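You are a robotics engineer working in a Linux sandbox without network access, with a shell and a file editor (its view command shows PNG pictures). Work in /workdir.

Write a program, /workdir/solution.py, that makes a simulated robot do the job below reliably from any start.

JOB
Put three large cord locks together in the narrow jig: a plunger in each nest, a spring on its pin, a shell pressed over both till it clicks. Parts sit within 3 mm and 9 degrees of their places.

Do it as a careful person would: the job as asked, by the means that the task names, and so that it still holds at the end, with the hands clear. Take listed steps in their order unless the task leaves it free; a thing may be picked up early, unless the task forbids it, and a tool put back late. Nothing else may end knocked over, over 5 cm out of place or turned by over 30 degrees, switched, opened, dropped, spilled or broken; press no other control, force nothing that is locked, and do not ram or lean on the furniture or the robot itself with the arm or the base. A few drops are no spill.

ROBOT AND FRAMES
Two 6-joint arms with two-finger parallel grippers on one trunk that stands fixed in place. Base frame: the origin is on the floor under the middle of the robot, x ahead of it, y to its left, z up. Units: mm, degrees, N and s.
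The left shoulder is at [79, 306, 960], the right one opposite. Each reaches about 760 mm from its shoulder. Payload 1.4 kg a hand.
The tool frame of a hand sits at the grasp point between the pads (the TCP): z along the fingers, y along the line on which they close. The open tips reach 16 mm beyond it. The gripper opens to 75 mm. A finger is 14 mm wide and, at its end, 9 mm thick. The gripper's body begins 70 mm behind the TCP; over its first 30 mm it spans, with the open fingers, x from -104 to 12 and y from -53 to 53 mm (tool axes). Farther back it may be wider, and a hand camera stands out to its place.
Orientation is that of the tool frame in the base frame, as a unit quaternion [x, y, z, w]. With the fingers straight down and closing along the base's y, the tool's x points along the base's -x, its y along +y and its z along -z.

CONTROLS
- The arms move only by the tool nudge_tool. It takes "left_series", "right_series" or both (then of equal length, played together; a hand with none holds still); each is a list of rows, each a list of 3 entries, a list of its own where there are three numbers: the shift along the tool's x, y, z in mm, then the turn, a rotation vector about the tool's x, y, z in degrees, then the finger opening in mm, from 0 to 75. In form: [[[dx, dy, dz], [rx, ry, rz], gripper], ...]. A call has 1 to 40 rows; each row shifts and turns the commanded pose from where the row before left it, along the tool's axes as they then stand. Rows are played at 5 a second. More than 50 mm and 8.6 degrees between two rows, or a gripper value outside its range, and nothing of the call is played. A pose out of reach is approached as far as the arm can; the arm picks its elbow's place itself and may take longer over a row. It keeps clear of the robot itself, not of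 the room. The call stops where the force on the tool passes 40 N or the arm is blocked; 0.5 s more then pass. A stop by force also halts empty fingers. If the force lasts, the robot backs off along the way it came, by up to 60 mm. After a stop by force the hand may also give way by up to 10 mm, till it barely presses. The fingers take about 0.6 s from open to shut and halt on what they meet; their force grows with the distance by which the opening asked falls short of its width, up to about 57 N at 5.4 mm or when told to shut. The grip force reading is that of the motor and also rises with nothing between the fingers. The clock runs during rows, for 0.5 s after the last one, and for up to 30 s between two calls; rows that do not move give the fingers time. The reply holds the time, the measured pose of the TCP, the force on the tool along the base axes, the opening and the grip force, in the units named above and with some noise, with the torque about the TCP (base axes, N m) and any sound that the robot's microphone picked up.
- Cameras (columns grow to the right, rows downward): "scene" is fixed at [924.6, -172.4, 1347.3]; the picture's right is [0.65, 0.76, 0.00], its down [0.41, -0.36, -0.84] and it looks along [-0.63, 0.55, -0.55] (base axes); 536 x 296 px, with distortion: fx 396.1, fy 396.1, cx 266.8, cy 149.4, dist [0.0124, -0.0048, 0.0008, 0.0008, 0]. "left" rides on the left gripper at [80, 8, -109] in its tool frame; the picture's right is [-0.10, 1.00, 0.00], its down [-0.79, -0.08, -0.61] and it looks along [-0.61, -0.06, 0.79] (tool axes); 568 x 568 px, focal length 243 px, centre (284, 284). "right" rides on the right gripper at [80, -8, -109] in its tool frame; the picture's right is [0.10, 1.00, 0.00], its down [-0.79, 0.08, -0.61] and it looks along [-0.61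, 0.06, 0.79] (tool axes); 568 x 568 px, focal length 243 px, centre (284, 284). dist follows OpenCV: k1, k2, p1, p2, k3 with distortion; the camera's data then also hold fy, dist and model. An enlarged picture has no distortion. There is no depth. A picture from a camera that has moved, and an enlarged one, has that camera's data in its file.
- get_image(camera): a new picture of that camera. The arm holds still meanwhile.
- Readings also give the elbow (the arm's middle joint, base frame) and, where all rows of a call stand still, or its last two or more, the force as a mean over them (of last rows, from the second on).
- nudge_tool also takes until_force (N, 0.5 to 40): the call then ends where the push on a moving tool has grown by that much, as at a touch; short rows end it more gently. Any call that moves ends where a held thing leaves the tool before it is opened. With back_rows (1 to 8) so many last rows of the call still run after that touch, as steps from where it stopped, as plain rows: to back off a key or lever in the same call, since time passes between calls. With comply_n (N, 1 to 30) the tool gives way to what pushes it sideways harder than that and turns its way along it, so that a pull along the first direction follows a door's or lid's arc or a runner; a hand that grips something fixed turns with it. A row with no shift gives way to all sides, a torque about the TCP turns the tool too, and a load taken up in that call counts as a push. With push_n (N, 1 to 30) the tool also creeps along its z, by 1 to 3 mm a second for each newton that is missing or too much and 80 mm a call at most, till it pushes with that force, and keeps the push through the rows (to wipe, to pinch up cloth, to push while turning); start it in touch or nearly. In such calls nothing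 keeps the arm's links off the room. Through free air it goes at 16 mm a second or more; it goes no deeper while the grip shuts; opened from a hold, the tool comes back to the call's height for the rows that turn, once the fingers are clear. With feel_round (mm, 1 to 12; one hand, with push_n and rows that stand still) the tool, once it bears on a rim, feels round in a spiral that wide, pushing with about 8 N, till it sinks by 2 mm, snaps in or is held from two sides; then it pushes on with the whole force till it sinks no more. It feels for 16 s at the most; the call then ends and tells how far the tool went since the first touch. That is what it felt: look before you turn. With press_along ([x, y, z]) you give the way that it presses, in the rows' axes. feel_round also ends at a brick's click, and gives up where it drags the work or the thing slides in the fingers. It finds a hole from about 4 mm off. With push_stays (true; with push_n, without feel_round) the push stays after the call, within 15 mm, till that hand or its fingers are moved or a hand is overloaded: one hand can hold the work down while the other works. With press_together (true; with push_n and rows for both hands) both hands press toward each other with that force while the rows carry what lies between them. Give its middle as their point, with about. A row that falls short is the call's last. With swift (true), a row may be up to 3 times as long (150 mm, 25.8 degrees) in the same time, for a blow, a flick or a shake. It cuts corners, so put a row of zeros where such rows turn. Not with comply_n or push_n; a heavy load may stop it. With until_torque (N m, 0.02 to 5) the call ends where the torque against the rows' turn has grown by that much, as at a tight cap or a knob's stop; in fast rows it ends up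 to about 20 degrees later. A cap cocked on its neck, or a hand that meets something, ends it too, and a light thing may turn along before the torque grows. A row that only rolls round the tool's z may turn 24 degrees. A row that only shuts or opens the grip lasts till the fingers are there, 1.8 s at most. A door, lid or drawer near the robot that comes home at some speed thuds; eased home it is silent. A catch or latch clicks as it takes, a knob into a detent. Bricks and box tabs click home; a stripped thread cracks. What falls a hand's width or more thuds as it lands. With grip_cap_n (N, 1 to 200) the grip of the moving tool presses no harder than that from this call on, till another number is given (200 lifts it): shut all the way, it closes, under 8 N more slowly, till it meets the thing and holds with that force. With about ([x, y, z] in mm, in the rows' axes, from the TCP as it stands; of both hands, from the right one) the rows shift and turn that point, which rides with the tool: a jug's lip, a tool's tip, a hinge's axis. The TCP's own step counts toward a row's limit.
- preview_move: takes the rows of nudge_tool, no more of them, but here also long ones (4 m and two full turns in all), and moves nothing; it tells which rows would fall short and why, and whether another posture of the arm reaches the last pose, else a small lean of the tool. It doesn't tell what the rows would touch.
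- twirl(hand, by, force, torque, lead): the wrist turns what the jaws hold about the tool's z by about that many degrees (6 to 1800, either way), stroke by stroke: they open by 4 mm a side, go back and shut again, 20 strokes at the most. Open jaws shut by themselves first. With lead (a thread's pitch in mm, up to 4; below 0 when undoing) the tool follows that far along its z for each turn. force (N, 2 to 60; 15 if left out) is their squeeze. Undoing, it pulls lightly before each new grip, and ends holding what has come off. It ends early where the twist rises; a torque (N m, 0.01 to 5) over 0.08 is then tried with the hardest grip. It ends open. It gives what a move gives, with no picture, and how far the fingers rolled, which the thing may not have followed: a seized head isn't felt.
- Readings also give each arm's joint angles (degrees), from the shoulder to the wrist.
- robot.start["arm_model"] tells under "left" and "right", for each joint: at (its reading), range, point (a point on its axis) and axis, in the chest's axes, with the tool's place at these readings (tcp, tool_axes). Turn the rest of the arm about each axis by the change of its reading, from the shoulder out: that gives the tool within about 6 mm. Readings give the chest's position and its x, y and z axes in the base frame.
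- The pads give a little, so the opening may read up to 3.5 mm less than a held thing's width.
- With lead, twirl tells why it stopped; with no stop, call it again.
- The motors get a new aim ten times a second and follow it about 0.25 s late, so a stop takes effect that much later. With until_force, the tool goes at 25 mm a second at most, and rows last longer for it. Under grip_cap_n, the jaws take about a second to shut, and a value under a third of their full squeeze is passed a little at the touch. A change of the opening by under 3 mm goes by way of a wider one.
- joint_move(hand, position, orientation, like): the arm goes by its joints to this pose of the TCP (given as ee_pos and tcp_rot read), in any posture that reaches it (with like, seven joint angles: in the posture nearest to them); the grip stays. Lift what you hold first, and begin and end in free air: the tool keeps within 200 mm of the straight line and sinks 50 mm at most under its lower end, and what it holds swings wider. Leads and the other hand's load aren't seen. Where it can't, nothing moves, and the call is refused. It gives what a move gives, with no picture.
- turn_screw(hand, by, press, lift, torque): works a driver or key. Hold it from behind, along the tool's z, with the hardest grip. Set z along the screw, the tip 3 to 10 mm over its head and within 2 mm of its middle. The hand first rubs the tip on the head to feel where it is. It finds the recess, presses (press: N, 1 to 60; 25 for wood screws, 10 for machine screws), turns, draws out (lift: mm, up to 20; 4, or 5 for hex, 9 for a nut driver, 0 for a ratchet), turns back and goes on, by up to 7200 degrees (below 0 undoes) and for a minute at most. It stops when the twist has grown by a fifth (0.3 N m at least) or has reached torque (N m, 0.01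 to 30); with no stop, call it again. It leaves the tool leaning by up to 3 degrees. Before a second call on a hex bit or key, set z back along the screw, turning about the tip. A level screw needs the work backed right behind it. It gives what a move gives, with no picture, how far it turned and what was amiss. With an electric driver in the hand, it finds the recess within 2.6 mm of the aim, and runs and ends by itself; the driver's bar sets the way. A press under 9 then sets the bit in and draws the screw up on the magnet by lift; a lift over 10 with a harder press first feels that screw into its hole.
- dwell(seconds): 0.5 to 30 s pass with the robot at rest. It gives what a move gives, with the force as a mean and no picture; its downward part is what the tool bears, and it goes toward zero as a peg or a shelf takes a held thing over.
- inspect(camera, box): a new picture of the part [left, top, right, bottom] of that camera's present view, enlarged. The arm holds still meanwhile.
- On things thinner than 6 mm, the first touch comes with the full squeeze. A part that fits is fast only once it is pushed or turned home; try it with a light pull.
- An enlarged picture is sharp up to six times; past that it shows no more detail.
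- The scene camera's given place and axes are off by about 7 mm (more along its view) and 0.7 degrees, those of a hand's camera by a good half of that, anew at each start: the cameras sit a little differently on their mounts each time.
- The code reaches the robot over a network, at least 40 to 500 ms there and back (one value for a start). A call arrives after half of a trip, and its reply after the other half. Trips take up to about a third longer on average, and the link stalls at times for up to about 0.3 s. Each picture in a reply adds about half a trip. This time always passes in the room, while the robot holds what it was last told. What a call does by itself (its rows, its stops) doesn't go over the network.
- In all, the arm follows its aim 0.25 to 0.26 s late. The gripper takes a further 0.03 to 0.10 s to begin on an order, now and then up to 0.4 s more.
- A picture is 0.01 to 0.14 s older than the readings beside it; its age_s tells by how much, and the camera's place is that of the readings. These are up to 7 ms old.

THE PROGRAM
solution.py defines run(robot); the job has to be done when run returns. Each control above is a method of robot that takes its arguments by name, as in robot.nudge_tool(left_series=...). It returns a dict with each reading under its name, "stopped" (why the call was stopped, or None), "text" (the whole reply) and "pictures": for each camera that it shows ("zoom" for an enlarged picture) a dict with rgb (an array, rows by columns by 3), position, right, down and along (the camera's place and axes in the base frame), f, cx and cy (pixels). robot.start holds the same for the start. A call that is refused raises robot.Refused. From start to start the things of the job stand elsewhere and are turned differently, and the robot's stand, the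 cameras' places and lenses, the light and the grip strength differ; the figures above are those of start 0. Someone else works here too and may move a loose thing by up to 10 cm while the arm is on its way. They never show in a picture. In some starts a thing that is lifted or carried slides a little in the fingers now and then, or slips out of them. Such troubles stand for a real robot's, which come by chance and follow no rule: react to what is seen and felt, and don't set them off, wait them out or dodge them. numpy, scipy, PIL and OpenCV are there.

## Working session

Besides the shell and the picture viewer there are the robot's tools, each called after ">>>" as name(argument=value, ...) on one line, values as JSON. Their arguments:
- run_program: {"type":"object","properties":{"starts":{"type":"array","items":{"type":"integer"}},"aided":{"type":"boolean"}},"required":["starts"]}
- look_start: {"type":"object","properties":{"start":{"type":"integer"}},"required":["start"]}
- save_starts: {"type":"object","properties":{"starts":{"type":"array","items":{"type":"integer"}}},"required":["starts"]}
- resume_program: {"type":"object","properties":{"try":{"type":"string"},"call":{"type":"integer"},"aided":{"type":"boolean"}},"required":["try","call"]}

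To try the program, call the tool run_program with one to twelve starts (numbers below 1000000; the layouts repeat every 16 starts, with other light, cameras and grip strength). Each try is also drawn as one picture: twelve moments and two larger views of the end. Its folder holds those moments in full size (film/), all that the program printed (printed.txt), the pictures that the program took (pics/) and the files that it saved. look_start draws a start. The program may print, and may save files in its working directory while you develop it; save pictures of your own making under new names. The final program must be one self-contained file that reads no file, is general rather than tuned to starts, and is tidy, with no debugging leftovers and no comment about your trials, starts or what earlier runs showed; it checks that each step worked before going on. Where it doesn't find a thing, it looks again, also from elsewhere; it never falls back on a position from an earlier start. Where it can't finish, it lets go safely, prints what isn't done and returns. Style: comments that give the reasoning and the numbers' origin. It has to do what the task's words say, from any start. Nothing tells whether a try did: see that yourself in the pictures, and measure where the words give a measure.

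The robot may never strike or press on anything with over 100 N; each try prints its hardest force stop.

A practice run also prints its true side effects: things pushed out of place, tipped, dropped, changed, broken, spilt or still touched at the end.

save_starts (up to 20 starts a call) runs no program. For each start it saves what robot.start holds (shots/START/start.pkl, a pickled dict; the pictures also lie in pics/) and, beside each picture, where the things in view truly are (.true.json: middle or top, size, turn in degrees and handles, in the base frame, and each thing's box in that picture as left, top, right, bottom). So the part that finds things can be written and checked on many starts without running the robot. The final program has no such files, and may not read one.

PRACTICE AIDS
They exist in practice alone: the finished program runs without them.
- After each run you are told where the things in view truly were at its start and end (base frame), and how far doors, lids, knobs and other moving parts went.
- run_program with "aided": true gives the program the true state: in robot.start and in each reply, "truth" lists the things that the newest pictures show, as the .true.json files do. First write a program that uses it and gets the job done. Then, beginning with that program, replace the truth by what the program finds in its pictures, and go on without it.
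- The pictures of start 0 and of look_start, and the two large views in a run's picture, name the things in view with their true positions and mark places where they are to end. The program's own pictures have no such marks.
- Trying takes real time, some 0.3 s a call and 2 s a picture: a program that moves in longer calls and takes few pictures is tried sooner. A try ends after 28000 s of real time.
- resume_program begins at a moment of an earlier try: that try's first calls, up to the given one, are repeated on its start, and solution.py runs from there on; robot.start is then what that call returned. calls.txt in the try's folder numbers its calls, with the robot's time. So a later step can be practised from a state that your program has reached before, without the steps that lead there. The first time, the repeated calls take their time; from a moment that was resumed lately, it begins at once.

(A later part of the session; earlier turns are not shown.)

```bash
cd /workdir/dev; cat p4_fit.py p7_space.py
```

```text
# ----------------------------------------------------------------------------
# Pictures, and the fit of shapes to the edges in them.
# ----------------------------------------------------------------------------
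def spread(mm, deg):
    """Covariance of a pose from its standard deviations."""
    return np.diag(np.r_[np.broadcast_to(mm, 3), np.broadcast_to(deg, 3) * DEG] ** 2)


def round_kernel(radius):
    return cv2.getStructuringElement(cv2.MORPH_ELLIPSE, (2 * max(round(radius), 1) + 1,) * 2)


class Node:
    """A pose, in its parent's frame if it has one, and its covariance (None: it is given)."""

    def __init__(self, T, shape=None, cov=None, parent=None):
        self.shape, self.parent = shape, parent
        self.reset(T, cov)

    def reset(self, T, cov):
        self.local, self.prior, self.cov, self.prior_cov = T, T, cov, cov

    def loosen(self, mm, deg):
        """Take the last fit as the prior of the next, allowing for so much change."""
        self.reset(self.local, self.cov + spread(mm, deg))

    @property
    def T(self):
        return self.local if self.parent is None else self.parent.T @ self.local

    def lineage(self):
        return [self] + ([] if self.parent is None else self.parent.lineage())

    def levers(self, points, pull):
        """For each free node that carries this one: how its six freedoms act on `pull` at the points."""
        for n in self.lineage():
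            if n.cov is not None:
                R = np.eye(3) if n.parent is None else n.parent.T[:3, :3]
                yield n, np.c_[pull @ R, np.cross(points - n.T[:3, 3], pull) @ R]


def hidden(points, eye, things, margin=-0.15):
    result = np.zeros(len(points), bool)
    for thing in things:
        back = inv(thing.T)
        result |= thing.shape.hides(apply(back, points), apply(back, eye), margin)
    return result


class View:
    """One picture. `cam` is the Node of the camera's pose (x right, y down, z along)."""

    def __init__(self, picture, cam=None, blockers=()):
        self.rgb = picture['rgb']
        self.f, self.c = picture['f'], np.array([picture['cx'], picture['cy']]) - 0.5
        self.k1 = picture['dist'][0] if 'dist' in picture else 0.0
        self.size = np.array(self.rgb.shape[1::-1])
        axes = np.c_[picture['right'], picture['down'], picture['along']]
        self.read = pose(Rotation.from_matrix(axes).as_matrix(), picture['position'])
        self.cam = cam or Node(self.read)
        self.blockers = list(blockers)        # nodes that may stand in the way, as the hands do
        self.fields, self.redrawn = {}, {}
        # The square root evens out the grain and brings up the edges of the dark jig.
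        tone = np.sqrt(self.rgb.astype(np.float32) * 255 + 800)
        self.tone, self.grey = cv2.GaussianBlur(tone, (0, 0), 0.7), cv2.GaussianBlur(tone.mean(2), (0, 0), 0.45)

    def frozen(self):
        """This view with the camera taken as given, where it is now."""
        view = copy.copy(self)
        view.cam, view.redrawn = Node(self.cam.T), {}
        return view

    def project(self, points):
        p = apply(inv(self.cam.T), points)
        xy = p[..., :2] / np.maximum(p[..., 2:], 1.0)
        return xy * (1 + self.k1 * (xy ** 2).sum(-1, keepdims=True)) * self.f + self.c

    def rays(self, pixels):
        xy = (np.asarray(pixels, float) - self.c) / self.f
        xy = xy / (1 + self.k1 * (xy ** 2).sum(-1, keepdims=True))
        return unit(np.concatenate([xy, np.ones_like(xy[..., :1])], -1)) @ self.cam.T[:3, :3].T

    def on_level(self, pixels, z):
        eye, d = self.cam.T[:3, 3], self.rays(pixels)
        return eye + d * ((z - eye[2]) / np.minimum(d[..., 2:], -0.02))

    def scale(self, point):
        """Pixels per mm at a point."""
        return self.f / max(apply(inv(self.cam.T), point)[2], 30.0)

    def inside(self, pixels, border=2):
        return ((pixels > border) & (pixels < self.size - 1 - border)).all(-1)

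    def sample(self, image, pixels):
        p = pixels.astype(np.float32)
        return cv2.remap(image, p[..., 0], p[..., 1], cv2.INTER_LINEAR, borderMode=cv2.BORDER_REPLICATE)

    def ripple(self, kernel):
        """Near 1 where light and dark alternate within the kernel, but 0 at a plain edge."""
        depth = (cv2.morphologyEx(self.grey, cv2.MORPH_CLOSE, kernel)
                 - cv2.morphologyEx(self.grey, cv2.MORPH_OPEN, kernel))
        return depth ** 3 / (depth ** 3 + 11.0 ** 3)

    def wires(self, T):
        """This view, redrawn to be bright where wires cross the axis of a spring at T."""
        a, b = self.project(apply(T, [-Z, Z]))
        way, size = round(heading(b - a) / (10 * DEG)) % 18, max(round(self.scale(T[:3, 3])), 2)
        if (way, size) not in self.redrawn:
            # The kernel is 2 mm long, a little more than the pitch.
            end = np.round(size * np.array([np.cos(way * 10 * DEG), np.sin(way * 10 * DEG)])).astype(int)
            kernel = cv2.line(np.zeros((2 * size + 1,) * 2, np.uint8), (size - end).tolist(),
                              (size + end).tolist(), 1)
            patch = cv2.morphologyEx(self.ripple(kernel), cv2.MORPH_CLOSE, round_kernel(0.7 * size))
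            view = self.redrawn[way, size] = copy.copy(self)
            view.tone = np.dstack([cv2.GaussianBlur(patch * 100, (0, 0), 0.5 + 0.12 * size)] * 3)
            view.fields = {}
        return self.redrawn[way, size]

    def edge_field(self, blur):
        """Edge direction (angle doubled, so that both senses agree) times a levelled strength."""
        if blur not in self.fields:
            gx, gy = (cv2.Sobel(self.tone, cv2.CV_32F, *k) / 5.3 for k in ((1, 0), (0, 1)))
            power = (gx * gx + gy * gy).mean(2)
            field = np.dstack([(gx * gx - gy * gy).mean(2), 2 * (gx * gy).mean(2)])
            self.fields[blur] = cv2.GaussianBlur(field / (power + 7.0 ** 2)[..., None], (0, 0), blur)
        return self.fields[blur]

    def agreement(self, pixels, across, blur):
        """How well rows of pixels lie on edges of the picture that have the normals `across`."""
        field = self.sample(self.edge_field(blur), pixels)
        score = (field[..., 0] * (across[..., 0] ** 2 - across[..., 1] ** 2)
                 + field[..., 1] * 2 * across[..., 0] * across[..., 1])
        return (score * self.inside(pixels)).mean(-1)

    def match(self, points, directions, blur):
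        """The same for edge points in space (guess, point, 3) with their directions."""
        uv = self.project(points)
        return self.agreement(uv, unit(self.project(points + directions) - uv)[..., ::-1] * [1, -1], blur)

    def blocked(self, points, others=(), own=None):
        return hidden(points, self.cam.T[:3, 3], [o for o in others if o is not own and o not in self.blockers]) | \
            hidden(points, self.cam.T[:3, 3], [b for b in self.blockers if b is not own], 0.4)

    def lever(self, points, across):
        """How far points move along `across` in the picture, per mm that they move in space."""
        uv = self.project(points)
        return np.stack([((self.project(points + 0.01 * e) - uv) * across).sum(1) * 100 for e in (X, Y, Z)], 1)


class Probe:
    """The picture's edge strength across each visible edge point of a body in a view."""

    def __init__(self, view, body, others, reach, step=5.0, soft=0.0):
        self.view, self.body, self.soft = view, body, soft * view.scale(body.T[:3, 3])
        reach = max(reach, 2.5 * self.soft + 2)
        eye = view.cam.T[:3, 3]
        step = max(step / view.scale(body.T[:3, 3]), 0.25)
        p, d, out = body.shape.samples(apply(inv(body.T), eye), step)
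        p, d, out = apply(body.T, p), d @ body.T[:3, :3].T, out @ body.T[:3, :3].T
        keep = view.inside(view.project(p)) & ((p - eye) @ view.cam.T[:3, 2] > 20)
        self.whole = int(keep.sum())
        keep[keep] = ~view.blocked(p[keep], others, body)
        p, d, out = p[keep], d[keep], out[keep]
        self.n, self.points, self.directions = len(p), p, d
        if self.n < 3:
            self.n = 0
            return
        self.uv = view.project(p)
        along = unit(view.project(p + 0.1 * d) - self.uv)
        self.across = along[:, ::-1] * [1, -1]
        self.lever = pull = view.lever(p, self.across)
        self.offsets = np.arange(-reach, reach + 0.1, 0.5 if reach < 8 else 1.0)
        grid = self.uv[:, None] + self.across[:, None] * self.offsets[None, :, None]
        slope = sum(view.sample(view.tone, grid + s * 0.75 * self.across[:, None] + t * along[:, None]) * s
                    for s in (-1, 1) for t in (-1.5, 0, 1.5)) / 3
        strength = np.linalg.norm(slope, axis=2) / np.sqrt(3)
        side = np.sign(((np.cross(d, unit(p - eye)) * out).sum(1))
                       * (np.cross(d, unit(p - eye)) * pull).sum(1))
        strength[slope.sum(2) * side[:, None] > 0] *= 0.35
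        # Only ridges count, each at its own sub-pixel place.
        left, mid, right = strength[:, :-2], strength[:, 1:-1], strength[:, 2:]
        ridge = (mid >= left) & (mid > right)
        fine = 0.5 * (left - right) / np.minimum(left - 2 * mid + right, -1e-6)
        self.places = self.offsets[1:-1] + np.clip(fine, -0.5, 0.5) * (self.offsets[1] - self.offsets[0])
        # Grain gives slopes of 1 to 2 levels; from about 8 on an edge is certain.
        self.weights = np.where(ridge, mid ** 3 / (mid ** 3 + 6.0 ** 3) * (1 + mid / 60), 0.0)

    def seek(self, span):
        """Pull toward the shift of the whole outline, up to span mm, that suits the picture best."""
        reach = min(span * self.view.scale(self.body.T[:3, 3]), 90)
        step = max(1.5, reach / 22)
        shifts = grid(*[np.arange(-reach, reach + 0.1, step)] * 2)
        pick = np.linspace(0, self.n - 1, min(self.n, 160)).astype(int)
        scores = self.view.agreement(self.uv[pick] + shifts[:, None], self.across[pick], round(step * 0.8))
        # Along a straight edge all shifts score alike: a slight bias keeps the least of them.
        best = shifts[(scores - 0.04 * (shifts ** 2).sum(1) / reach ** 2).argmax()]
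        self.pull = lambda moved, blur: (self.across @ best, np.ones(self.n))

    def pull(self, moved, blur):
        """Per point: where the edge is expected, given the points have moved so, and how surely."""
        w = self.weights * np.exp(-0.5 * ((self.places - moved[:, None]) / max(blur, self.soft)) ** 2)
        total = w.sum(1)
        return (w * self.places).sum(1) / (total + 1e-9), total / (total + 0.25)

    def support(self, blur=1.0):
        """The share of the points that lie on an edge of the picture."""
        return float(np.minimum(self.pull(np.zeros(self.n), blur)[1] * 1.25, 1).mean()) if self.n else 0.0


def free_nodes(pairs):
    return list(dict.fromkeys(n for view, body in pairs for n in view.cam.lineage() + body.lineage()
                              if n.cov is not None))


def remember(nodes):
    """A function that puts these nodes back as they are now."""
    saved = [(n, n.local, n.cov) for n in nodes]

    def restore():
        for n, local, cov in saved:
            n.local, n.cov = local, cov
    return restore


def fit(pairs, others=(), blurs=(4, 2, 1), step=5.0, seek=0.0):
    """Move the free nodes till the shapes lie on the pictures' edges. pairs: (view, body).

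    Each round probes the pictures anew and pulls every edge point toward the ridges within
    about `blur` pixels. With `seek`, a first round looks for the last outline up to so many mm off.
    Returns the last probes, taken at the result.
    """
    bodies = list(dict.fromkeys([b for _, b in pairs] + list(others)))
    nodes = free_nodes(pairs)
    slot = {n: slice(6 * k, 6 * k + 6) for k, n in enumerate(nodes)}
    size = 6 * len(nodes)
    for turn, blur in enumerate(([2] if seek else []) + list(blurs) if nodes else ()):
        probes = [b.shape.probe(v, b, bodies, 2.5 * blur + 2, step) for v, b in pairs]
        if seek and not turn and probes[-1].n:
            probes[-1].seek(seek)
        probes = [p for p in probes if p.n]
        H0, g0, rows = np.zeros((size, size)), np.zeros(size), []
        for n in nodes:
            H0[slot[n], slot[n]] = np.linalg.inv(n.prior_cov)
            g0[slot[n]] = H0[slot[n], slot[n]] @ gap(n.prior, n.local)
        for p in probes:
            rows.append(np.zeros((p.n, size)))
            for n, part in (*p.body.levers(p.points, p.lever), *p.view.cam.levers(p.points, -p.lever)):
                rows[-1][:, slot[n]] += part
        d, H = np.zeros(size), H0
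        for _ in range(8):
            H, g = H0.copy(), g0.copy()
            for p, J in zip(probes, rows):
                target, sure = p.pull(J @ d, blur)
                # Neighbouring points share their errors: each counts as good to 2 pixels only.
                JW = J.T * (sure / max(2.0, blur, p.soft) ** 2)
                H += JW @ J
                g += JW @ target
            d = np.linalg.solve(H, g)
        cov = np.linalg.inv(H)
        for n in nodes:
            n.local, n.cov = nudged(n.local, d[slot[n]]), cov[slot[n], slot[n]]
    return [b.shape.probe(v, b, bodies, 4, step) for v, b in pairs]


def observe(sights, others=(), least=0.55):
    """Fit one (view, body, seek) after the other, keeping only those that the pictures bear out.

    Right fits have a support of 0.7 or more, wrong ones 0.5 or less.
    Returns each one's support, 0 if it was not kept, or None if too little of it is in sight.
    """
    others = [*others, *(body for _, body, _ in sights)]
    kept, before, result = [], [], []
    for view, body, seek in sights:
        if Probe(view, body, others, 2, 3.0).n < 10:
            result.append(None)
            continue
        pairs = kept + [(view, body)]
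        restore = remember(free_nodes(pairs))
        after = [p.support() for p in fit(pairs, others, step=4.0, seek=seek)]
        if after[-1] >= least and all(new > old - 0.12 for new, old in zip(after, before)):
            kept, before = pairs, after
            result.append(after[-1])
        else:
            restore()
            result.append(0.0)
    return result


def peaks(guesses, scores, apart, count):
    """Indices of the best guesses that differ from each other by more than `apart`."""
    chosen, open_ = [], np.ones(len(scores), bool)
    while len(chosen) < count and open_.any():
        k = int(np.where(open_, scores, -np.inf).argmax())
        chosen.append(k)
        open_ &= (np.abs(guesses - guesses[k]) > apart).any(1)
    return chosen


def grid(*axes):
    return np.stack(np.meshgrid(*axes, indexing='ij'), -1).reshape(-1, len(axes))


def mean_support(probes):
    return sum(p.support() * p.n for p in probes) / max(sum(p.n for p in probes), 1)


def register(view, mover, bodies, wide_deg, others=(), tries=3):
    """Fit `mover`, which carries the camera, to bodies of known pose if it may be off by so many degrees."""
    start, eye = mover.local, view.cam.T[:3, 3]
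    probes = [Probe(view, b, [*bodies, *others], 2, 8.0) for b in bodies]
    if sum(p.n for p in probes) < 20:
        return 0.0
    points, directions = (np.concatenate([getattr(p, k) for p in probes]) for k in ('points', 'directions'))
    pick = np.linspace(0, len(points) - 1, 200).astype(int)
    step = max(3.0 / view.f, wide_deg * DEG / 14)
    pans = np.arange(-wide_deg * DEG, wide_deg * DEG + step / 2, step)
    sight = unit(points.mean(0) - eye)
    side = unit(np.cross(sight, view.cam.T[:3, 0]))
    turns = grid(pans, pans, np.linspace(-1, 1, 7) * wide_deg * DEG) @ [side, np.cross(sight, side), sight]
    R = Rotation.from_rotvec(turns).as_matrix()
    scores = view.match((points[pick] - eye) @ R + eye, directions[pick] @ R, round(step * view.f * 0.8))
    results = []
    for k in peaks(turns, scores, 2.5 * step, tries):
        mover.local = screw(turns[k], eye, 1.0) @ start
        support = mean_support(fit([(view, b) for b in bodies], others, (6, 4, 2, 1), 7.0))
        results.append((support, mover.local, mover.cov))
    support, mover.local, mover.cov = max(results, key=lambda r: r[0])
    return support


# ----------------------------------------------------------------------------
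# Keeping clear of things.
# ----------------------------------------------------------------------------
def prism(T, x, y, z, pad=0.0):
    """The planes of a box that is carried down to the floor: what clears it may rise straight up."""
    planes = [[1, 0, 0, -x[1]], [-1, 0, 0, x[0]], [0, 1, 0, -y[1]], [0, -1, 0, y[0]], [0, 0, 1, -z[1]]]
    return (np.array(planes) - [0, 0, 0, pad]) @ inv(T)


def prism_round(node, pad=0.0):
    """The upright prism that holds a node's shape, turned like its flattest axis."""
    axes = node.T[:3, :3].T
    frame = pose(rot(Z * heading(axes[np.abs(axes[:, 2]).argmin()])), node.T[:3, 3])
    corners = apply(inv(frame) @ node.T, node.shape.corners)
    return prism(frame, *np.c_[corners.min(0), corners.max(0)], pad)


def outside(planes, points):
    return (np.asarray(points) @ planes[:, :3].T + planes[:, 3]).max(-1)


def leaflet_prism(T, pad):
    planes = [[1, 0, 0, -210], [-1, 0, 0, -210], [0, -0.867, 0.498, -83.7], [0, 0.988, 0.155, -95.3], [0, 0, 1, -265]]
    return (np.array(planes) - [0, 0, 0, pad]) @ inv(T)


def cluster(points, radii):
    """Balls, with the middle and the radius of one that holds them all."""
    points = np.asarray(points, float)
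    middle = (points.min(0) + points.max(0)) / 2
    return points, np.broadcast_to(radii, len(points)), middle, (np.linalg.norm(points - middle, axis=1) + radii).max()


# What a finger touches is stouter than it looks: 14 mm wide and 9 thick at its end, which is rounded.
# Rows: the tool's z, then the finger's least and greatest x and its outer face's distance from the pad.
FINGER_BULK = np.array([(-50, -64, 7.5, 23.5), (-12.8, -30.5, 7, 13), (14, -7, 7, 9.5), (17.4, -4.2, 4.2, 9)])


@functools.cache
def hand_balls(width, play=0.0):
    """The hand as clusters of balls, fingertips first, as each finger opens by `play` from a width.

    The eyes guide only the fingertips, so farther back the radii grow by what 1.5 degrees would make.
    """
    groups = []
    for stations in ((17.4, 14, 11.5, 9, 6, 3), (0, -4, -8, -12.8, -18), (-24, -31, -38, -44, -50)):
        points = []
        for z in stations:
            back, front, outer = (np.interp(z, FINGER_BULK[:, 0], column) for column in FINGER_BULK.T[1:])
            sides = width / 2 + np.linspace(0, outer + play, 4)
            points.append(grid(np.linspace(back, front, 3 if z > 5 else 5), np.r_[sides, -sides], [z]))
        groups.append(np.concatenate(points))
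    for x in ((-104, -90, -75), (-60, -46, -32), (-17, -3, 12)):
        groups.append(np.r_[grid(x, np.linspace(-53, 53, 9), [-70]), grid(x[::2], [-53, 0, 53], [-100])])
    return [cluster(p, 0.026 * np.maximum(np.linalg.norm(p - FINGER_TIP * Z, axis=1) - 8, 0)) for p in groups] + [
        cluster([[80, 8, -109], [80, -8, -109], [55, 0, -112], [30, 0, -115]], [21, 21, 17, 17]),
        cluster([[-44, 0, z] for z in (-120, -150, -180)], 46)]


class Space:
    """The room's obstacles as convex prisms. Floors are those that fingertips may come close to."""

    def __init__(self, floors, others):
        self.floors, self.planes = len(floors), np.array([*floors, *others])

    def gaps(self, points):
        """(..., 3) -> (..., obstacle): distance from each, a little low near its edges."""
        return functools.reduce(np.maximum, (points @ p[:, :3].T + p[:, 3] for p in self.planes.transpose(1, 0, 2)))

    def hand(self, tools, clusters, enough=8.0):
        """For tool poses (n, 4, 4): how far the fingertips stay off the floors, and all else off all.

        Distances beyond `enough` are given as that.
        """
        least = np.full((2, len(tools)), float(enough))
        for k, (points, radii, middle, reach) in enumerate(clusters):
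            i, j = np.nonzero(self.gaps(tools[:, :3, :3] @ middle + tools[:, :3, 3]) < reach + enough)
            planes = self.planes[j] @ tools[i]
            gaps = functools.reduce(np.maximum, (p[:, :3] @ points.T + p[:, 3:] for p in planes.transpose(1, 0, 2)))
            np.minimum.at(least, (((j >= self.floors) | (k > 0)).astype(int), i), (gaps - radii).min(1))
        return least

    def links(self, chain, q):
        """How far the forearm and the wrist stay off all, for joint angles (n, 6)."""
        _, elbow, fore, wrist = np.moveaxis(chain.skeleton(q), 1, 0)
        return self.gaps(np.array([elbow, (elbow + fore) / 2, (elbow + 3 * fore) / 4, fore, wrist])).min((0, 2)) - 55


# Out of the way of the other arm and of the scene camera: drawn in, raised and turned outward.
PARKED = {'left': np.array([-50, -10, 95, 78, 90, 0]) * DEG, 'right': np.array([50, -10, 95, 78, 90, 0]) * DEG}


def joint_line(chain, a, b, pace):
    """Joint angles evenly from a to b, so that the tool goes about `pace` mm a row."""
    far = norm(chain.forward(a)[:3, 3] - chain.forward(b)[:3, 3])
    count = int(max(far / pace, np.abs(b - a).max() / (0.2 * pace * DEG))) + 1
    return a + (b - a) * np.linspace(0, 1, count + 1)[1:, None]


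def route(arm, goal, space, load=None, pace=30.0):
    """Joint readings that take the arm to the readings `goal`: up, across and down, as low as is safe."""
    chain = arm.chain
    balls = hand_balls(round(max(arm.width, arm.opening)))
    if load is not None:
        balls = balls + [cluster(apply(load.local, box(*load.kind.half)), 1.0)]

    def raised(q, z):
        T = chain.forward(q)
        rise = max(z - T[2, 3], 0)
        steps = np.linspace(0, rise, int(rise / (0.6 * pace)) + 2)
        path, room = chain.inverse(np.array([shift(0, 0, s) @ T for s in steps]))
        return path[:max(int(np.cumprod(room > 2 * DEG).sum()), 1)]

    def clearance(path):
        tools = np.array([nudged(chain.forward(q), arm.offset) for q in path])
        return min(space.hand(tools, balls, 15).min(), space.links(chain, path).min())

    best = None
    for z in TABLE + np.array([45, 60, 80, 105, 140, 190, 250]):
        up, down = raised(arm.q, z), raised(goal, z)[::-1]
        drawn_in = [np.r_[q[0], PARKED[arm.hand][1:]] for q in (up[-1], down[0])]
        for stops in [[]] + ([drawn_in[:1], drawn_in[1:], drawn_in] if z > TABLE + 100 else []):
            corners = [up[-1], *stops, down[0]]
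            room = min(clearance(np.r_[[a], joint_line(chain, a, b, 10)]) for a, b in zip(corners, corners[1:]))
            # Corners are cut by a few mm on the move, so the arm rests for a row at each.
            across = [q for a, b in zip(corners, corners[1:]) for q in (a, *joint_line(chain, a, b, pace))]
            path = [*up[1:], *across, *down]
            if room >= 12:
                return path
            if best is None or room > best[0]:
                best = room, path
    return best[1] if best[0] > 3 else None
```

```bash
cd /workdir/dev; cat p8_find.py p90_plan.py
```

```text
# ----------------------------------------------------------------------------
# Finding the board and the jig.
# ----------------------------------------------------------------------------
def colours(rgb):
    """Soft masks: the green mat, the brown board and the dark grey of the jig."""
    r, g, b = (cv2.GaussianBlur(rgb.astype(np.float32), (0, 0), 0.7) + 5).transpose(2, 0, 1)
    light = (r + g + b) / 3
    green = np.clip(((g - r) / light - 0.10) / 0.12, 0, 1)
    brown = np.clip(((r - g) / light - 0.08) / 0.10, 0, 1) * np.clip(((g - b) / light + 0.02) / 0.08, 0, 1)
    grey = (np.clip((0.30 - (np.abs(g - r) + np.abs(g - b)) / light) / 0.12, 0, 1)
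            * np.clip((170 - light) / 40, 0, 1))
    return green, brown, grey


def slab_guesses(view, inner, outer, z, half, count):
    """Poses on the table of a rectangle, z high, that has the colour `inner` with `outer` round it."""
    cell, reach = 5.0, 130
    steps = np.arange(-reach, reach + 1) * cell
    guesses, scores = [], []
    size = (2 * np.round(np.array(half) / cell) + 1).astype(int)
    for yaw in np.arange(0, 180, 4) * DEG:
        # Squares round the middle of the arms' common reach, along the rectangle's own axes.
        points = apply(pose(rot(Z * yaw), [450, 0, z]), grid(steps, steps, [0.0])).reshape(len(steps), -1, 3)
        uv = view.project(points)
        a, b = (view.sample(m, uv) * view.inside(uv) for m in (inner, outer))
        within, around = ([cv2.boxFilter(m, -1, tuple(int(n) for n in s[::-1]), normalize=False) for m in (a, b)]
                          for s in (size, size + 6))
        rim = np.prod(size + 6) - np.prod(size)
        score = within[0] / np.prod(size) + (0.5 * (around[1] - within[1]) - (around[0] - within[0])) / rim
        for i, j in zip(*np.nonzero((score == cv2.dilate(score, np.ones((9, 9)))) & (score > 0.3))):
            guesses.append([*points[i, j, :2], yaw / DEG * 2])
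            scores.append(score[i, j])
    if not guesses:
        return []
    guesses = np.array(guesses)
    return [pose(rot(Z * guesses[k, 2] / 2 * DEG), [*guesses[k, :2], 0])
            for k in peaks(guesses, np.array(scores), 30, count)]


def slide_fit(view, body, span, span_deg, others=()):
    """Search round a body's pose on its level with the camera held still, then fit it. Returns its support."""
    view, start, cov = view.frozen(), body.T, spread([20, 20, 0.01], [0.01, 0.01, 10])
    # Over more than about 35 mm the body's looks change too much for one search.
    count, results = int(span / 36) + 1, [(0.0, start)]
    for x, y in grid(*[(2 * np.arange(count) + 1 - count) * span / count] * 2):
        body.reset(shift(x, y, 0) @ start, cov)
        probe, first, reach = Probe(view, body, others, 2, 3.0), body.T, 1.15 * span / count
        if probe.n < max(0.25 * probe.whole, 20):
            continue
        centre = first[:3, 3]
        step = max(1.5 / view.scale(centre), reach / 12)
        moves = grid(*[np.arange(-reach, reach + 0.1, step)] * 2, np.linspace(-span_deg, span_deg, 13) * DEG)
        R = Rotation.from_rotvec(moves[:, 2:] * Z).as_matrix().transpose(0, 2, 1)
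        pick = np.linspace(0, probe.n - 1, 120).astype(int)
        scores = view.match((probe.points[pick] - centre) @ R + centre + (moves * [1, 1, 0])[:, None],
                            probe.directions[pick] @ R, max(1, round(0.7 * step * view.scale(centre))))
        for k in peaks(moves * [1, 1, 100], scores, 2.5 * step, 3):
            body.reset(nudged(first, np.r_[moves[k, :2], 0, 0, 0, moves[k, 2]]), cov)
            results.append((mean_support(fit([(view, body)], others, (2.5, 1.5, 1), 4.0)), body.T))
    support, T = max(results, key=lambda r: r[0])
    body.reset(T, cov)
    return support


# ----------------------------------------------------------------------------
# Finding the parts.
# ----------------------------------------------------------------------------
class Part(Node):
    def __init__(self, kind, T, cov, parent=None):
        super().__init__(T, kind.shape, cov, parent)
        self.kind = kind
        self.nest = None                      # its number, once the part is in one
        self.home = False                     # it sits there as it should
        self.clicked = False
        self.doubt = 0.0                      # a cost that lets other parts go first


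def lying_spread(kind, R, mm, deg):
    """How a resting part may differ from a guess: only an upright shell can rock, in its own plane."""
    cov = spread([mm, mm, 0.3], [0.5, 0.5, 0.01 if kind is SPRING and abs(R[2, 2]) > 0.5 else deg])
    if kind is SHELL and abs(R[2, 1]) < 0.5:
        cov[3:, 3:] += np.outer(R[:, 1], R[:, 1]) * (6 * DEG) ** 2
    return cov


def whiteness(view):
    """Soft mask of white plastic. The mat is low in red and the board in blue."""
    if 'white' not in view.fields:
        level = cv2.GaussianBlur(view.rgb[..., ::2].min(2).astype(np.float32), (0, 0), 1)
        mat = colours(view.rgb)[0] > 0.5
        usual = np.median(level[mat]) if mat.mean() > 0.03 else 70
        view.fields['white'] = np.clip((level - 1.15 * usual - 15) / 30, 0, 1)
    return view.fields['white']


def coverage(view, part, mask, others):
    """The mean of a mask over the part's visible bulk, and in a band round its outline."""
    points = apply(part.T, part.shape.corners[:, None] * np.array([0.45, 0.8])[:, None]).reshape(-1, 3)
    points = points[view.inside(view.project(points)) & ~view.blocked(points, others, part)]
    if len(points) < 12:
        return 0.0, 0.0
    hull = cv2.convexHull(view.project(apply(part.T, part.shape.corners)).astype(np.float32))[:, 0]
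    band = hull + unit(hull - hull.mean(0)) * 3 * view.scale(part.T[:3, 3])
    return tuple(float(view.sample(mask, p[None]).mean()) for p in (view.project(points), band))


def judge(view, part, others):
    """How well a view bears a part out: as a share, and as mm of edge seen beyond what chance gives.

    The share is None if the view shows too little of the part.
    """
    probe = part.shape.probe(view, part, others, 4, 3.0)
    if probe.n < max(0.3 * probe.whole, 10) or not view.inside(view.project(apply(part.T, part.shape.corners))).all():
        return None, 0.0
    scale = view.scale(part.T[:3, 3])
    if part.kind is SPRING:
        inside, around = coverage(view, part, probe.view.tone[..., 0] / 100, others)
        share = probe.support() * np.clip((inside - around) / 0.45, 0, 1)
    else:
        share = probe.support(max(1.0, 0.17 * scale)) * min(coverage(view, part, whiteness(view), others)[0] / 0.2, 1)
    return share, (share - 0.55) * probe.n * max(3.0 / scale, 0.25)


def guess_poses(view, pixel, kind):
    """Slide a kind's outline round a pixel in all its resting poses: the best (score, turn, pixel)."""
    eye, spot = view.cam.T[:3, 3], view.on_level(pixel, TABLE + 12)
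    reach = max(0.8 * kind.half.max(), 9) * view.scale(spot)
    step = max(reach / 13, 1.5)
    shifts, guesses = grid(*[np.arange(-reach, reach, step)] * 2), []
    for rest, span in kind.rests:
        yaws, scores, middles = np.arange(0, span, 12 * DEG), [], []
        for yaw in yaws:
            T = pose(rot(Z * yaw) @ rest, spot)
            points, directions, _ = kind.shape.samples(apply(inv(T), eye), kind.half.max() / 6)
            points = apply(T, points)
            uv = view.project(points)
            across = unit(view.project(points + directions @ T[:3, :3].T) - uv)[:, ::-1] * [1, -1]
            seen = view.wires(T) if kind is SPRING else view
            score = seen.agreement(uv + shifts[:, None], across, max(round(0.7 * step), 1))
            scores.append(score.max())
            middles.append(pixel + shifts[score.argmax()])
        guesses += [(scores[k], rot(Z * yaws[k]) @ rest, middles[k])
                    for k in peaks(yaws[:, None], np.array(scores), 30 * DEG, 4 if span > 4 else 2)]
    return [g for g in guesses if g[0] > 0.65 * max(g[0] for g in guesses)]


def identify(views, pixel, kinds, levels, others):
    """The part of these kinds that best explains the views round a pixel of the first, or None.

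    levels(point, margin) gives the heights of the surfaces that a part may stand on near a point.
    """
    view, best, most = views[0], None, -5.0
    spot = view.on_level(pixel, TABLE + 12)
    blurs = np.array([1.2, 0.7, 0.4]) * np.clip(view.scale(spot), 2.5, 4)
    guesses = [(kind, *guess) for kind in kinds for guess in guess_poses(view, pixel, kind)]
    for kind, score, R, middle in guesses:
        for level in levels(spot, 18) if score > 0.5 * max(g[1] for g in guesses) else ():
            T = pose(R, view.on_level(middle, level + kind.height(R)))
            if level not in levels(T[:3, 3], 3):
                continue
            part = Part(kind, T, lying_spread(kind, R, 3, 10))
            pairs = [(v, part) for v in views]
            restore = remember(n for n in free_nodes(pairs) if n is not part)
            fit(pairs, others, blurs, 3.0)
            shares, lengths = zip(*(judge(v, part, others) for v in views))
            restore()
            # Most parts stand upright: it takes 6 mm more of edge to believe otherwise.
            evidence = sum(lengths) - 6 * (R[2, 2] < 0.5)
            if (shares[0] or 0) > 0.66 and evidence > most:
                best, most, part.doubt = part, evidence, 12 * max(0.9 - shares[0], 0)
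    return best


def find_parts(view, allowed, levels, known, furniture):
    """The parts in a view beside the known ones. allowed(points) tells where on the table they may be."""
    view, found = view.frozen(), []
    scale = view.scale(view.on_level(view.size / 2, TABLE))
    white = cv2.morphologyEx(whiteness(view), cv2.MORPH_OPEN, round_kernel(2 * scale))
    wiry = view.ripple(round_kernel(0.9 * scale)) * (1 - cv2.dilate(white, round_kernel(1.5 * scale)))
    for mask, size, kinds in ((white, 4, (PLUNGER, SHELL)), (wiry, 2, (SPRING,))):
        mask = cv2.GaussianBlur(mask, (0, 0), size * scale)
        pixels = np.argwhere(mask[::3, ::3] > 0.3)[:, ::-1] * 3
        spots = view.on_level(pixels, TABLE + 1)
        keep = allowed(spots)
        keep[keep] = ~view.blocked(spots[keep])
        pixels = pixels[keep]

        def unexplained(part):
            hull = cv2.convexHull(view.project(apply(part.T, part.shape.corners)).astype(np.float32))
            return np.array([cv2.pointPolygonTest(hull, p, True) < -2.5 * scale for p in pixels.tolist()], bool)

        for part in (*known, *found):
            pixels = pixels[unexplained(part)]
        for _ in range(30):
            if not len(pixels):
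                break
            pixel = pixels[mask[pixels[:, 1], pixels[:, 0]].argmax()]
            part = identify([view], pixel, kinds, levels, [*furniture, *known, *found])
            pixels = pixels[np.linalg.norm(pixels - pixel, axis=1) > 3.5 * size * scale]
            # What is mostly hidden behind another part may only have borrowed that one's edges.
            if part and allowed(part.T[None, :3, 3])[0] and not any(
                    p.shape.hides(apply(inv(p.T) @ part.T, part.shape.corners), apply(inv(p.T), view.cam.T[:3, 3]),
                                  1.0).mean() > 0.5 or norm(part.T[:3, 3] - p.T[:3, 3]) < 7 for p in (*known, *found)):
                found.append(part)
                pixels = pixels[unexplained(part)]
    return found


def seek_in_plane(views, kind, T, frame, span, span_deg, others):
    """Find a part that may have slid and turned from T in the x-z plane of a frame, as between the pads.

    Returns the share of it that the views bear out, and its pose.
    """
    views, axes = [v.frozen() for v in views], np.kron(np.eye(2), frame[:3, :3])
    cov = axes @ spread([2, 0.5, 2], [2, 6, 2]) @ axes.T
    steps = np.linspace(-span, span, 2 * int(span) + 1)
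    moves, turns = grid(steps, [0.0], steps) @ frame[:3, :3].T, np.arange(-span_deg, span_deg + 1, 6.0)
    scores = np.zeros((len(turns), len(moves)))
    for row, turn in zip(scores, turns):
        trial = Part(kind, screw(frame[:3, 1], T[:3, 3], turn * DEG) @ T, cov)
        for probe in (kind.shape.probe(v, trial, others, 2, 6.0) for v in views):
            if probe.n >= 10:
                row += probe.view.match(probe.points + moves[:, None], probe.directions,
                                        max(round(0.5 * probe.view.scale(T[:3, 3])), 1))
    guesses = np.c_[np.repeat(turns, len(moves)), np.tile(moves, (len(turns), 1))]
    best, most = (0.0, T), -np.inf
    for turn, *move in guesses[peaks(guesses, scores.ravel(), np.array([10, 2.5, 2.5, 2.5]), 5)]:
        trial = Part(kind, shift(move) @ screw(frame[:3, 1], T[:3, 3], turn * DEG) @ T, cov)
        fit([(v, trial) for v in views], others, (4, 2, 1), 4.0)
        shares, lengths = zip(*(judge(v, trial, others) for v in views))
        if sum(lengths) > most:
            best, most = (next((s for s in shares if s is not None), 0.0), trial.T), sum(lengths)
    return best


def spring_shows(view, plunger, others):
    """Whether a spring stands on a plunger's pin; None if the view cannot tell.

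    An empty notch looks much like wires, so only the spring's top counts, which stands clear of the pin.
    """
    side = unit(np.cross(plunger.T[:3, 2], plunger.T[:3, 3] - view.cam.T[:3, 3]))
    axis = apply(plunger.T, np.linspace(PIN_TIP + 2.5, NOTCH_FLOOR + 2 * SPRING_HALF[2] - 0.5, 9)[:, None] * Z)
    if view.blocked(axis, others).mean() > 0.3:
        return None
    points = axis + np.array([-1.5, 0, 1.5, -7, -6, 6, 7])[:, None, None] * side
    wires = view.sample(view.wires(plunger.T).tone[..., 0], view.project(points)).mean(1) / 100
    return bool(wires[:3].mean() - wires[3:].mean() > 0.3)

# ----------------------------------------------------------------------------
# Choosing grasps.
# ----------------------------------------------------------------------------
PLAY = 3.0                                    # between each open finger and the part, as a rule
REGRASP = 4.0                                 # the cost of setting a part down on the way
BARE_HAND = hand_shape(10)


@functools.cache
def grasps(kind):
    """All the clean ways to hold a kind: the tool's poses in the part's frame, the widths, and costs."""
    found, thin = [], X if kind is SPRING else Y
    for axis, aim, cost in kind.grips:
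        for turn in np.arange(0, 360, 3) * DEG:
            along = rot(axis * turn) @ (X if axis[2] else Z)
            R = np.c_[np.cross(axis, along), axis, along]
            width = 2 * kind.half @ np.abs(axis)
            found.append((pose(R, aim - along * (FINGER_TIP - kind.bite)), width, cost))
            # A part that lies flat is taken with a corner of the pads, which just touches the table.
            down = thin * np.sign(along @ thin)
            if along @ down > 0.5 and abs(axis @ thin) < 0.5:
                corner = np.array([np.clip(40 * R[:, 0] @ down, -5.5, 5.5), 0, FINGER_TIP])
                lowest = max(down @ R @ [x, 0, z] for z, *sides, _ in FINGER_BULK[-2:] for x in sides)
                depth = kind.half @ np.abs(thin) - 0.1
                origin = aim - R @ (corner * [0.5, 0, 1] - 0.8 * depth * Z)
                found.append((pose(R, origin + down * (depth - lowest - origin @ down)), width, cost + 0.6))
    return tuple(np.array(column) for column in zip(*found))


def ramp(value, free, worst, cost, give=0.0):
    """No cost at `free`, growing to `cost` at `worst`, and not allowed beyond, but for a share `give`."""
    share = np.maximum((value - free) / (worst - free), 0)
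    return np.where(share > 1 + give, np.inf, cost * share ** 2)


def tool_costs(arm, tools, widths, space, eye, give=0.0, play=PLAY):
    """What it costs an arm to work with its tool at each of these poses, which lie close together."""
    costs = ramp(np.abs(tools[:, 2, 1]), 0.12, 0.6, 20) + ramp(tools[:, 2, 2], -0.75, -0.3, 2, give)
    point = (tools @ [0, 0, FINGER_TIP, 1]).mean(0)[:3]
    # A typical posture tells how the readings will be off there.
    out = unit((point - arm.chain.points[0]) * [1, 1, 0])
    typical = arm.chain.inverse(pose(np.c_[-out, np.cross(Z, out), -Z] @ rot(-0.4 * Y), point))[0]
    offset = arm.error.predict(typical, arm.travel + 100)[0]
    live = np.nonzero(costs < np.inf)[0]
    for rise in (40, 0):
        read = tools[live]
        read[:, :3, :3] = rot(-offset[3:]) @ read[:, :3, :3]
        read[:, :3, 3] += rise * Z - offset[:3]
        q, room = arm.chain.inverse(read)
        # With the elbow bent by less than 30 degrees the force reading runs wild.
        costs[live] += ramp(room / DEG, 15, 3, 1.5, give) + ramp(q[:, 2] / DEG, 50, 30, 1.5, give)
        keep = costs[live] < np.inf
        live, q = live[keep], q[keep]
    if len(live):
        tools, widths = tools[live], np.broadcast_to(widths, len(costs))[live]
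        extra = ramp(space.links(arm.chain, q), 30, 5, 3, give)
        for width in np.unique(widths):
            floor, rest = space.hand(tools[widths == width], hand_balls(width, play))
            extra[widths == width] += ramp(floor, 1.5, -0.4, 0.7, 4 * give) + ramp(rest, 7, 0.5, 4, give)
        # The hand's camera sees best from 55 degrees off the plumb line. The scene camera should
        # see the fingertips too, and from another side.
        sight = tools[:, :3, :3] @ unit([80, 0, -125])
        toward = unit(eye - point)
        extra += ((np.arccos(sight[:, 2]) / DEG - 52) / 35) ** 2 + 6 * np.maximum(sight @ toward - 0.75, 0)
        eyes = ((eye - tools[:, :3, 3])[:, None] @ tools[:, :3, :3])[:, 0]
        bones = arm.chain.skeleton(q)[:, 1:] - point
        bones = np.concatenate([bones, (bones[:, 1:] + bones[:, :-1]) / 2], 1)
        extra += 2.0 * (BARE_HAND.hides(eyes, np.array([0, 0, FINGER_TIP + 4]), 1.0)
                        | (np.linalg.norm(np.cross(bones, toward), axis=2).min(1) < 60))
        costs[live] += extra
    return costs


def grasp_costs(arm, kind, T, space, eye, give=0.0):
    """For each clean grasp of a part at T: what it costs this arm, and the best tool pose for it."""
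    keys, widths, plain = grasps(kind)
    twins = T @ kind.twins
    if kind is SPRING:
        # It is never held by its lower end.
        twins = twins[twins[:, 2, 2] > -0.5]
    tools = twins[:, None] @ keys
    costs = tool_costs(arm, tools.reshape(-1, 4, 4), np.tile(widths, len(twins)), space, eye, give)
    costs = costs.reshape(len(twins), -1) + plain
    return costs.min(0), tools[costs.argmin(0), np.arange(len(keys))]


def pinches(part, count=24000):
    """Rough ways to take a part that lies too awkwardly for a clean one: clean grasps, askew at random.

    The closing pads square the part up, or at least hold it well enough to bring it into the open.
    Returns the tool's poses, the widths to clear, the clean grasps that they come from, and costs.
    """
    kind, random = part.kind, np.random.default_rng(0)
    keys, widths, plain = grasps(kind)
    clean = (part.T @ kind.twins)[:, None] @ keys
    twin, key = np.nonzero((np.abs(clean[..., 2, 1]) < 0.15) & (clean[..., 2, 2] < -0.3))
    chosen = random.integers(len(key), size=count)
    clean, key = clean[twin, key][chosen], key[chosen]
    lean, yaw, slide, lift = random.uniform(-1, 1, (4, count)) * [[0.55], [0.8], [0.5 * kind.half[0]], [3]]
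    lean *= random.random(count) < 0.6
    level = unit(np.cross(clean[:, :3, 1], Z))
    R = (Rotation.from_rotvec(yaw[:, None] * Z) * Rotation.from_rotvec(lean[:, None] * level)).as_matrix()
    tools = clean.copy()
    tools[:, :3, :3] = R @ clean[:, :3, :3]
    tools[:, :3, 3] += ((clean - tools)[:, :3, 2] * (FINGER_TIP - 3) + slide[:, None] * level
                        + np.maximum(lift, 0)[:, None] * Z)
    # Centre the fingers on the part, and see how much of it comes between the pads.
    corners = part.shape.corners
    bulk = np.concatenate([corners * [a, 1, b] if kind is not SPRING else corners * [1, 1, a * (2 * b - 1)]
                           for a in (0.2, 0.5, 0.75, 1) for b in (0.2, 0.6, 1)])
    bulk = apply(part.T, bulk[random.choice(len(bulk), 300)])
    local = (bulk - tools[:, None, :3, 3]) @ tools[:, :3, :3]
    low, high = local[..., 1].min(1), local[..., 1].max(1)
    tools[:, :3, 3] += tools[:, :3, 1] * ((low + high) / 2)[:, None]
    between = (np.abs(local[..., 0]) < 5) & (local[..., 2] < FINGER_TIP - 1)
    caught = np.where(between, local[..., 1], -99).max(1) - np.where(between, local[..., 1], 99).min(1)
    good = (caught > 0.9 * widths[key]) & (between.mean(1) > 0.04)
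    # Pads that meet a broad side askew may not square it up.
    costs = plain[key] + (yaw ** 2 + lean ** 2) * (6 + widths[key] / 2) + 0.4 * np.maximum(lift, 0) + (
        slide / kind.half[0]) ** 2 * 4
    return tools[good], np.ceil(high - low)[good], clean[good], widths[key][good], costs[good]


class Grasp:
    """How an arm is to take a part. `grip` is the tool's pose in the part's frame.

    The fingers must clear `span` by `play`. Shut, they stand `width` apart along `axis` of the part.
    """

    def __init__(self, cost, arm, part, tool, width, span=None, clean=None, play=PLAY):
        self.cost, self.arm, self.part, self.width, self.play = cost, arm, part, width, play
        self.grip, self.span = inv(part.T) @ tool, span or width
        self.axis = part.T[:3, :3].T @ (tool if clean is None else clean)[:3, 1]
        self.rough = clean is not None


class Planner:
    """Plans how to bring a part of a kind to a nest, if need be by way of free spots on the mat."""

    def __init__(self, bench, kind, nest):
        self.bench, self.kind, self.nest, self.eye = bench, kind, nest, bench.scene.node.T[:3, 3]
        self.last = self.costs(self.seat(), bench.space(nest=nest))
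        if self.last.min() == np.inf:
            self.last = self.costs(self.seat(), bench.space(nest=nest), 0.15)

    def seat(self):
        return shift(0, 0, self.kind.drop) @ self.bench.seat(self.kind, self.nest)

    def costs(self, T, space, give=0.0):
        return np.concatenate([grasp_costs(arm, self.kind, T, space, self.eye, give)[0] for arm in self.bench.arms])

    def detours(self):
        """The stops, what each grasp costs at each, and what is left to do from each."""
        space, stops, table = self.bench.space(), [], []
        for spot in self.bench.free_spots():
            for rest, span in self.kind.rests:
                for yaw in np.arange(0, span, 22.5 * DEG):
                    stops.append(pose(rot(Z * yaw) @ rest, spot + Z * self.kind.height(rest)))
                    table.append(self.costs(stops[-1], space) + (rest[2, 2] < 0.5))
        table = np.array(table).reshape(-1, len(self.last))
        left = (table + self.last).min(1) + REGRASP
        holding = (table + left[:, None]).min(0, initial=np.inf)
        return stops, table, np.minimum(left, (table + holding).min(1) + REGRASP)

    def grasp(self, parts, grudge):
        """The best way to take one of the parts, or None. grudge(arm, part, tools) gives further costs."""
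        firsts = []
        for part in parts:
            space = self.bench.space(without=[part], nest=part.nest)
            for k, arm in enumerate(self.bench.arms):
                costs, tools = grasp_costs(arm, self.kind, part.T, space, self.eye)
                firsts.append((k, part, costs + part.doubt + grudge(arm, part, tools), tools))

        def best(onward):
            totals = np.array([costs + onward.reshape(2, -1)[k] for k, _, costs, _ in firsts])
            row, key = np.unravel_index(totals.argmin(), totals.shape)
            k, part, _, tools = firsts[row]
            return Grasp(totals[row, key], self.bench.arms[k], part, tools[key], grasps(self.kind)[1][key])

        found = best(self.last)
        if found.cost >= 2 * REGRASP + self.last.min():
            _, table, left = self.detours
            found = best(np.minimum(self.last, (table + left[:, None]).min(0, initial=np.inf)))
        if found.cost > 6 * REGRASP + self.last.min():
            found = min([found, *(self.pinch(part, grudge) for part in parts)], key=lambda g: g.cost)
        return found if found.cost < np.inf else None

    def pinch(self, part, grudge):
        """The best rough way to take a part. Two more carries are reckoned to follow it."""
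        space, options = self.bench.space(without=[part]), []
        tools, spans, clean, widths, plain = pinches(part)
        for arm in self.bench.arms:
            for play, cost in ((PLAY, 0), (1.5, 3)):
                costs = plain + cost + grudge(arm, part, tools) + tool_costs(arm, tools, spans, space, self.eye, 0.1, play)
                k = costs.argmin()
                options.append(Grasp(costs[k] + part.doubt + 4 * REGRASP + self.last.min(), arm, part, tools[k],
                                     widths[k], spans[k], clean[k], play))
        return min(options, key=lambda g: g.cost)

    def target(self, arm, part, seat_cost):
        """Where to put a part as it is now held: its pose there, and whether that is its place in the nest."""
        def best(T, space):
            twins = T @ part.kind.twins
            if part.kind is SPRING:
                # Its own ends are alike, but the fingers must be at the upper one.
                twins = twins[twins[:, 2, 2] * (inv(part.local) @ [0, 0, FINGER_TIP - 3, 1])[2] > -0.5]
            costs = tool_costs(arm, twins @ inv(part.local), round(arm.width + 1), space, self.eye, 0.2)
            return costs.min(), twins[costs.argmin()]

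        cost, T = best(self.seat(), self.bench.space(nest=self.nest))
        found = cost + seat_cost, shift(0, 0, -self.kind.drop) @ T, True
        if found[0] >= 2 * REGRASP + self.last.min():
            space, (stops, _, left) = self.bench.space(), self.detours
            for stop, onward in zip(stops, np.minimum(left, 60)):
                if onward < found[0] and space.gaps(stop[:3, 3])[1:].min() > 25:
                    cost, T = best(stop, space)
                    found = min(found, (cost + onward + (abs(T[2, 2]) < 0.5), T, False), key=lambda f: f[0])
        if found[0] == np.inf:
            raise Mishap(f'no place was found to put the {part.kind.name}')
        return found[1:]


def best_order(bench):
    """The leaflet's order, unless a finished lock would then stand in the hand's way."""
    eye = bench.scene.node.T[:3, 3]

    @functools.cache
    def cost(kind, nest, done):
        placed = [Part(k, bench.seat(k, n), None) for k, n in done]
        for part, (_, n) in zip(placed, done):
            part.nest = n
        space = bench.space(without=bench.parts, nest=nest, extra=placed)
        T = shift(0, 0, kind.drop) @ bench.seat(kind, nest)
        return min(40, *(grasp_costs(arm, kind, T, space, eye)[0].min() for arm in bench.arms))

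    def total(order):
        return sum(cost(kind, nest, frozenset(order[:k])) for k, (kind, nest) in enumerate(order))

    leaflet = [(kind, 0) for kind in KINDS] + [(kind, nest) for kind in KINDS for nest in (1, 2)]
    other = min(([(kind, nest) for nest in nests for kind in KINDS] for nests in ((0, 1, 2), (2, 1, 0))), key=total)
    return other if total(other) < total(leaflet) - 2 else leaflet
```

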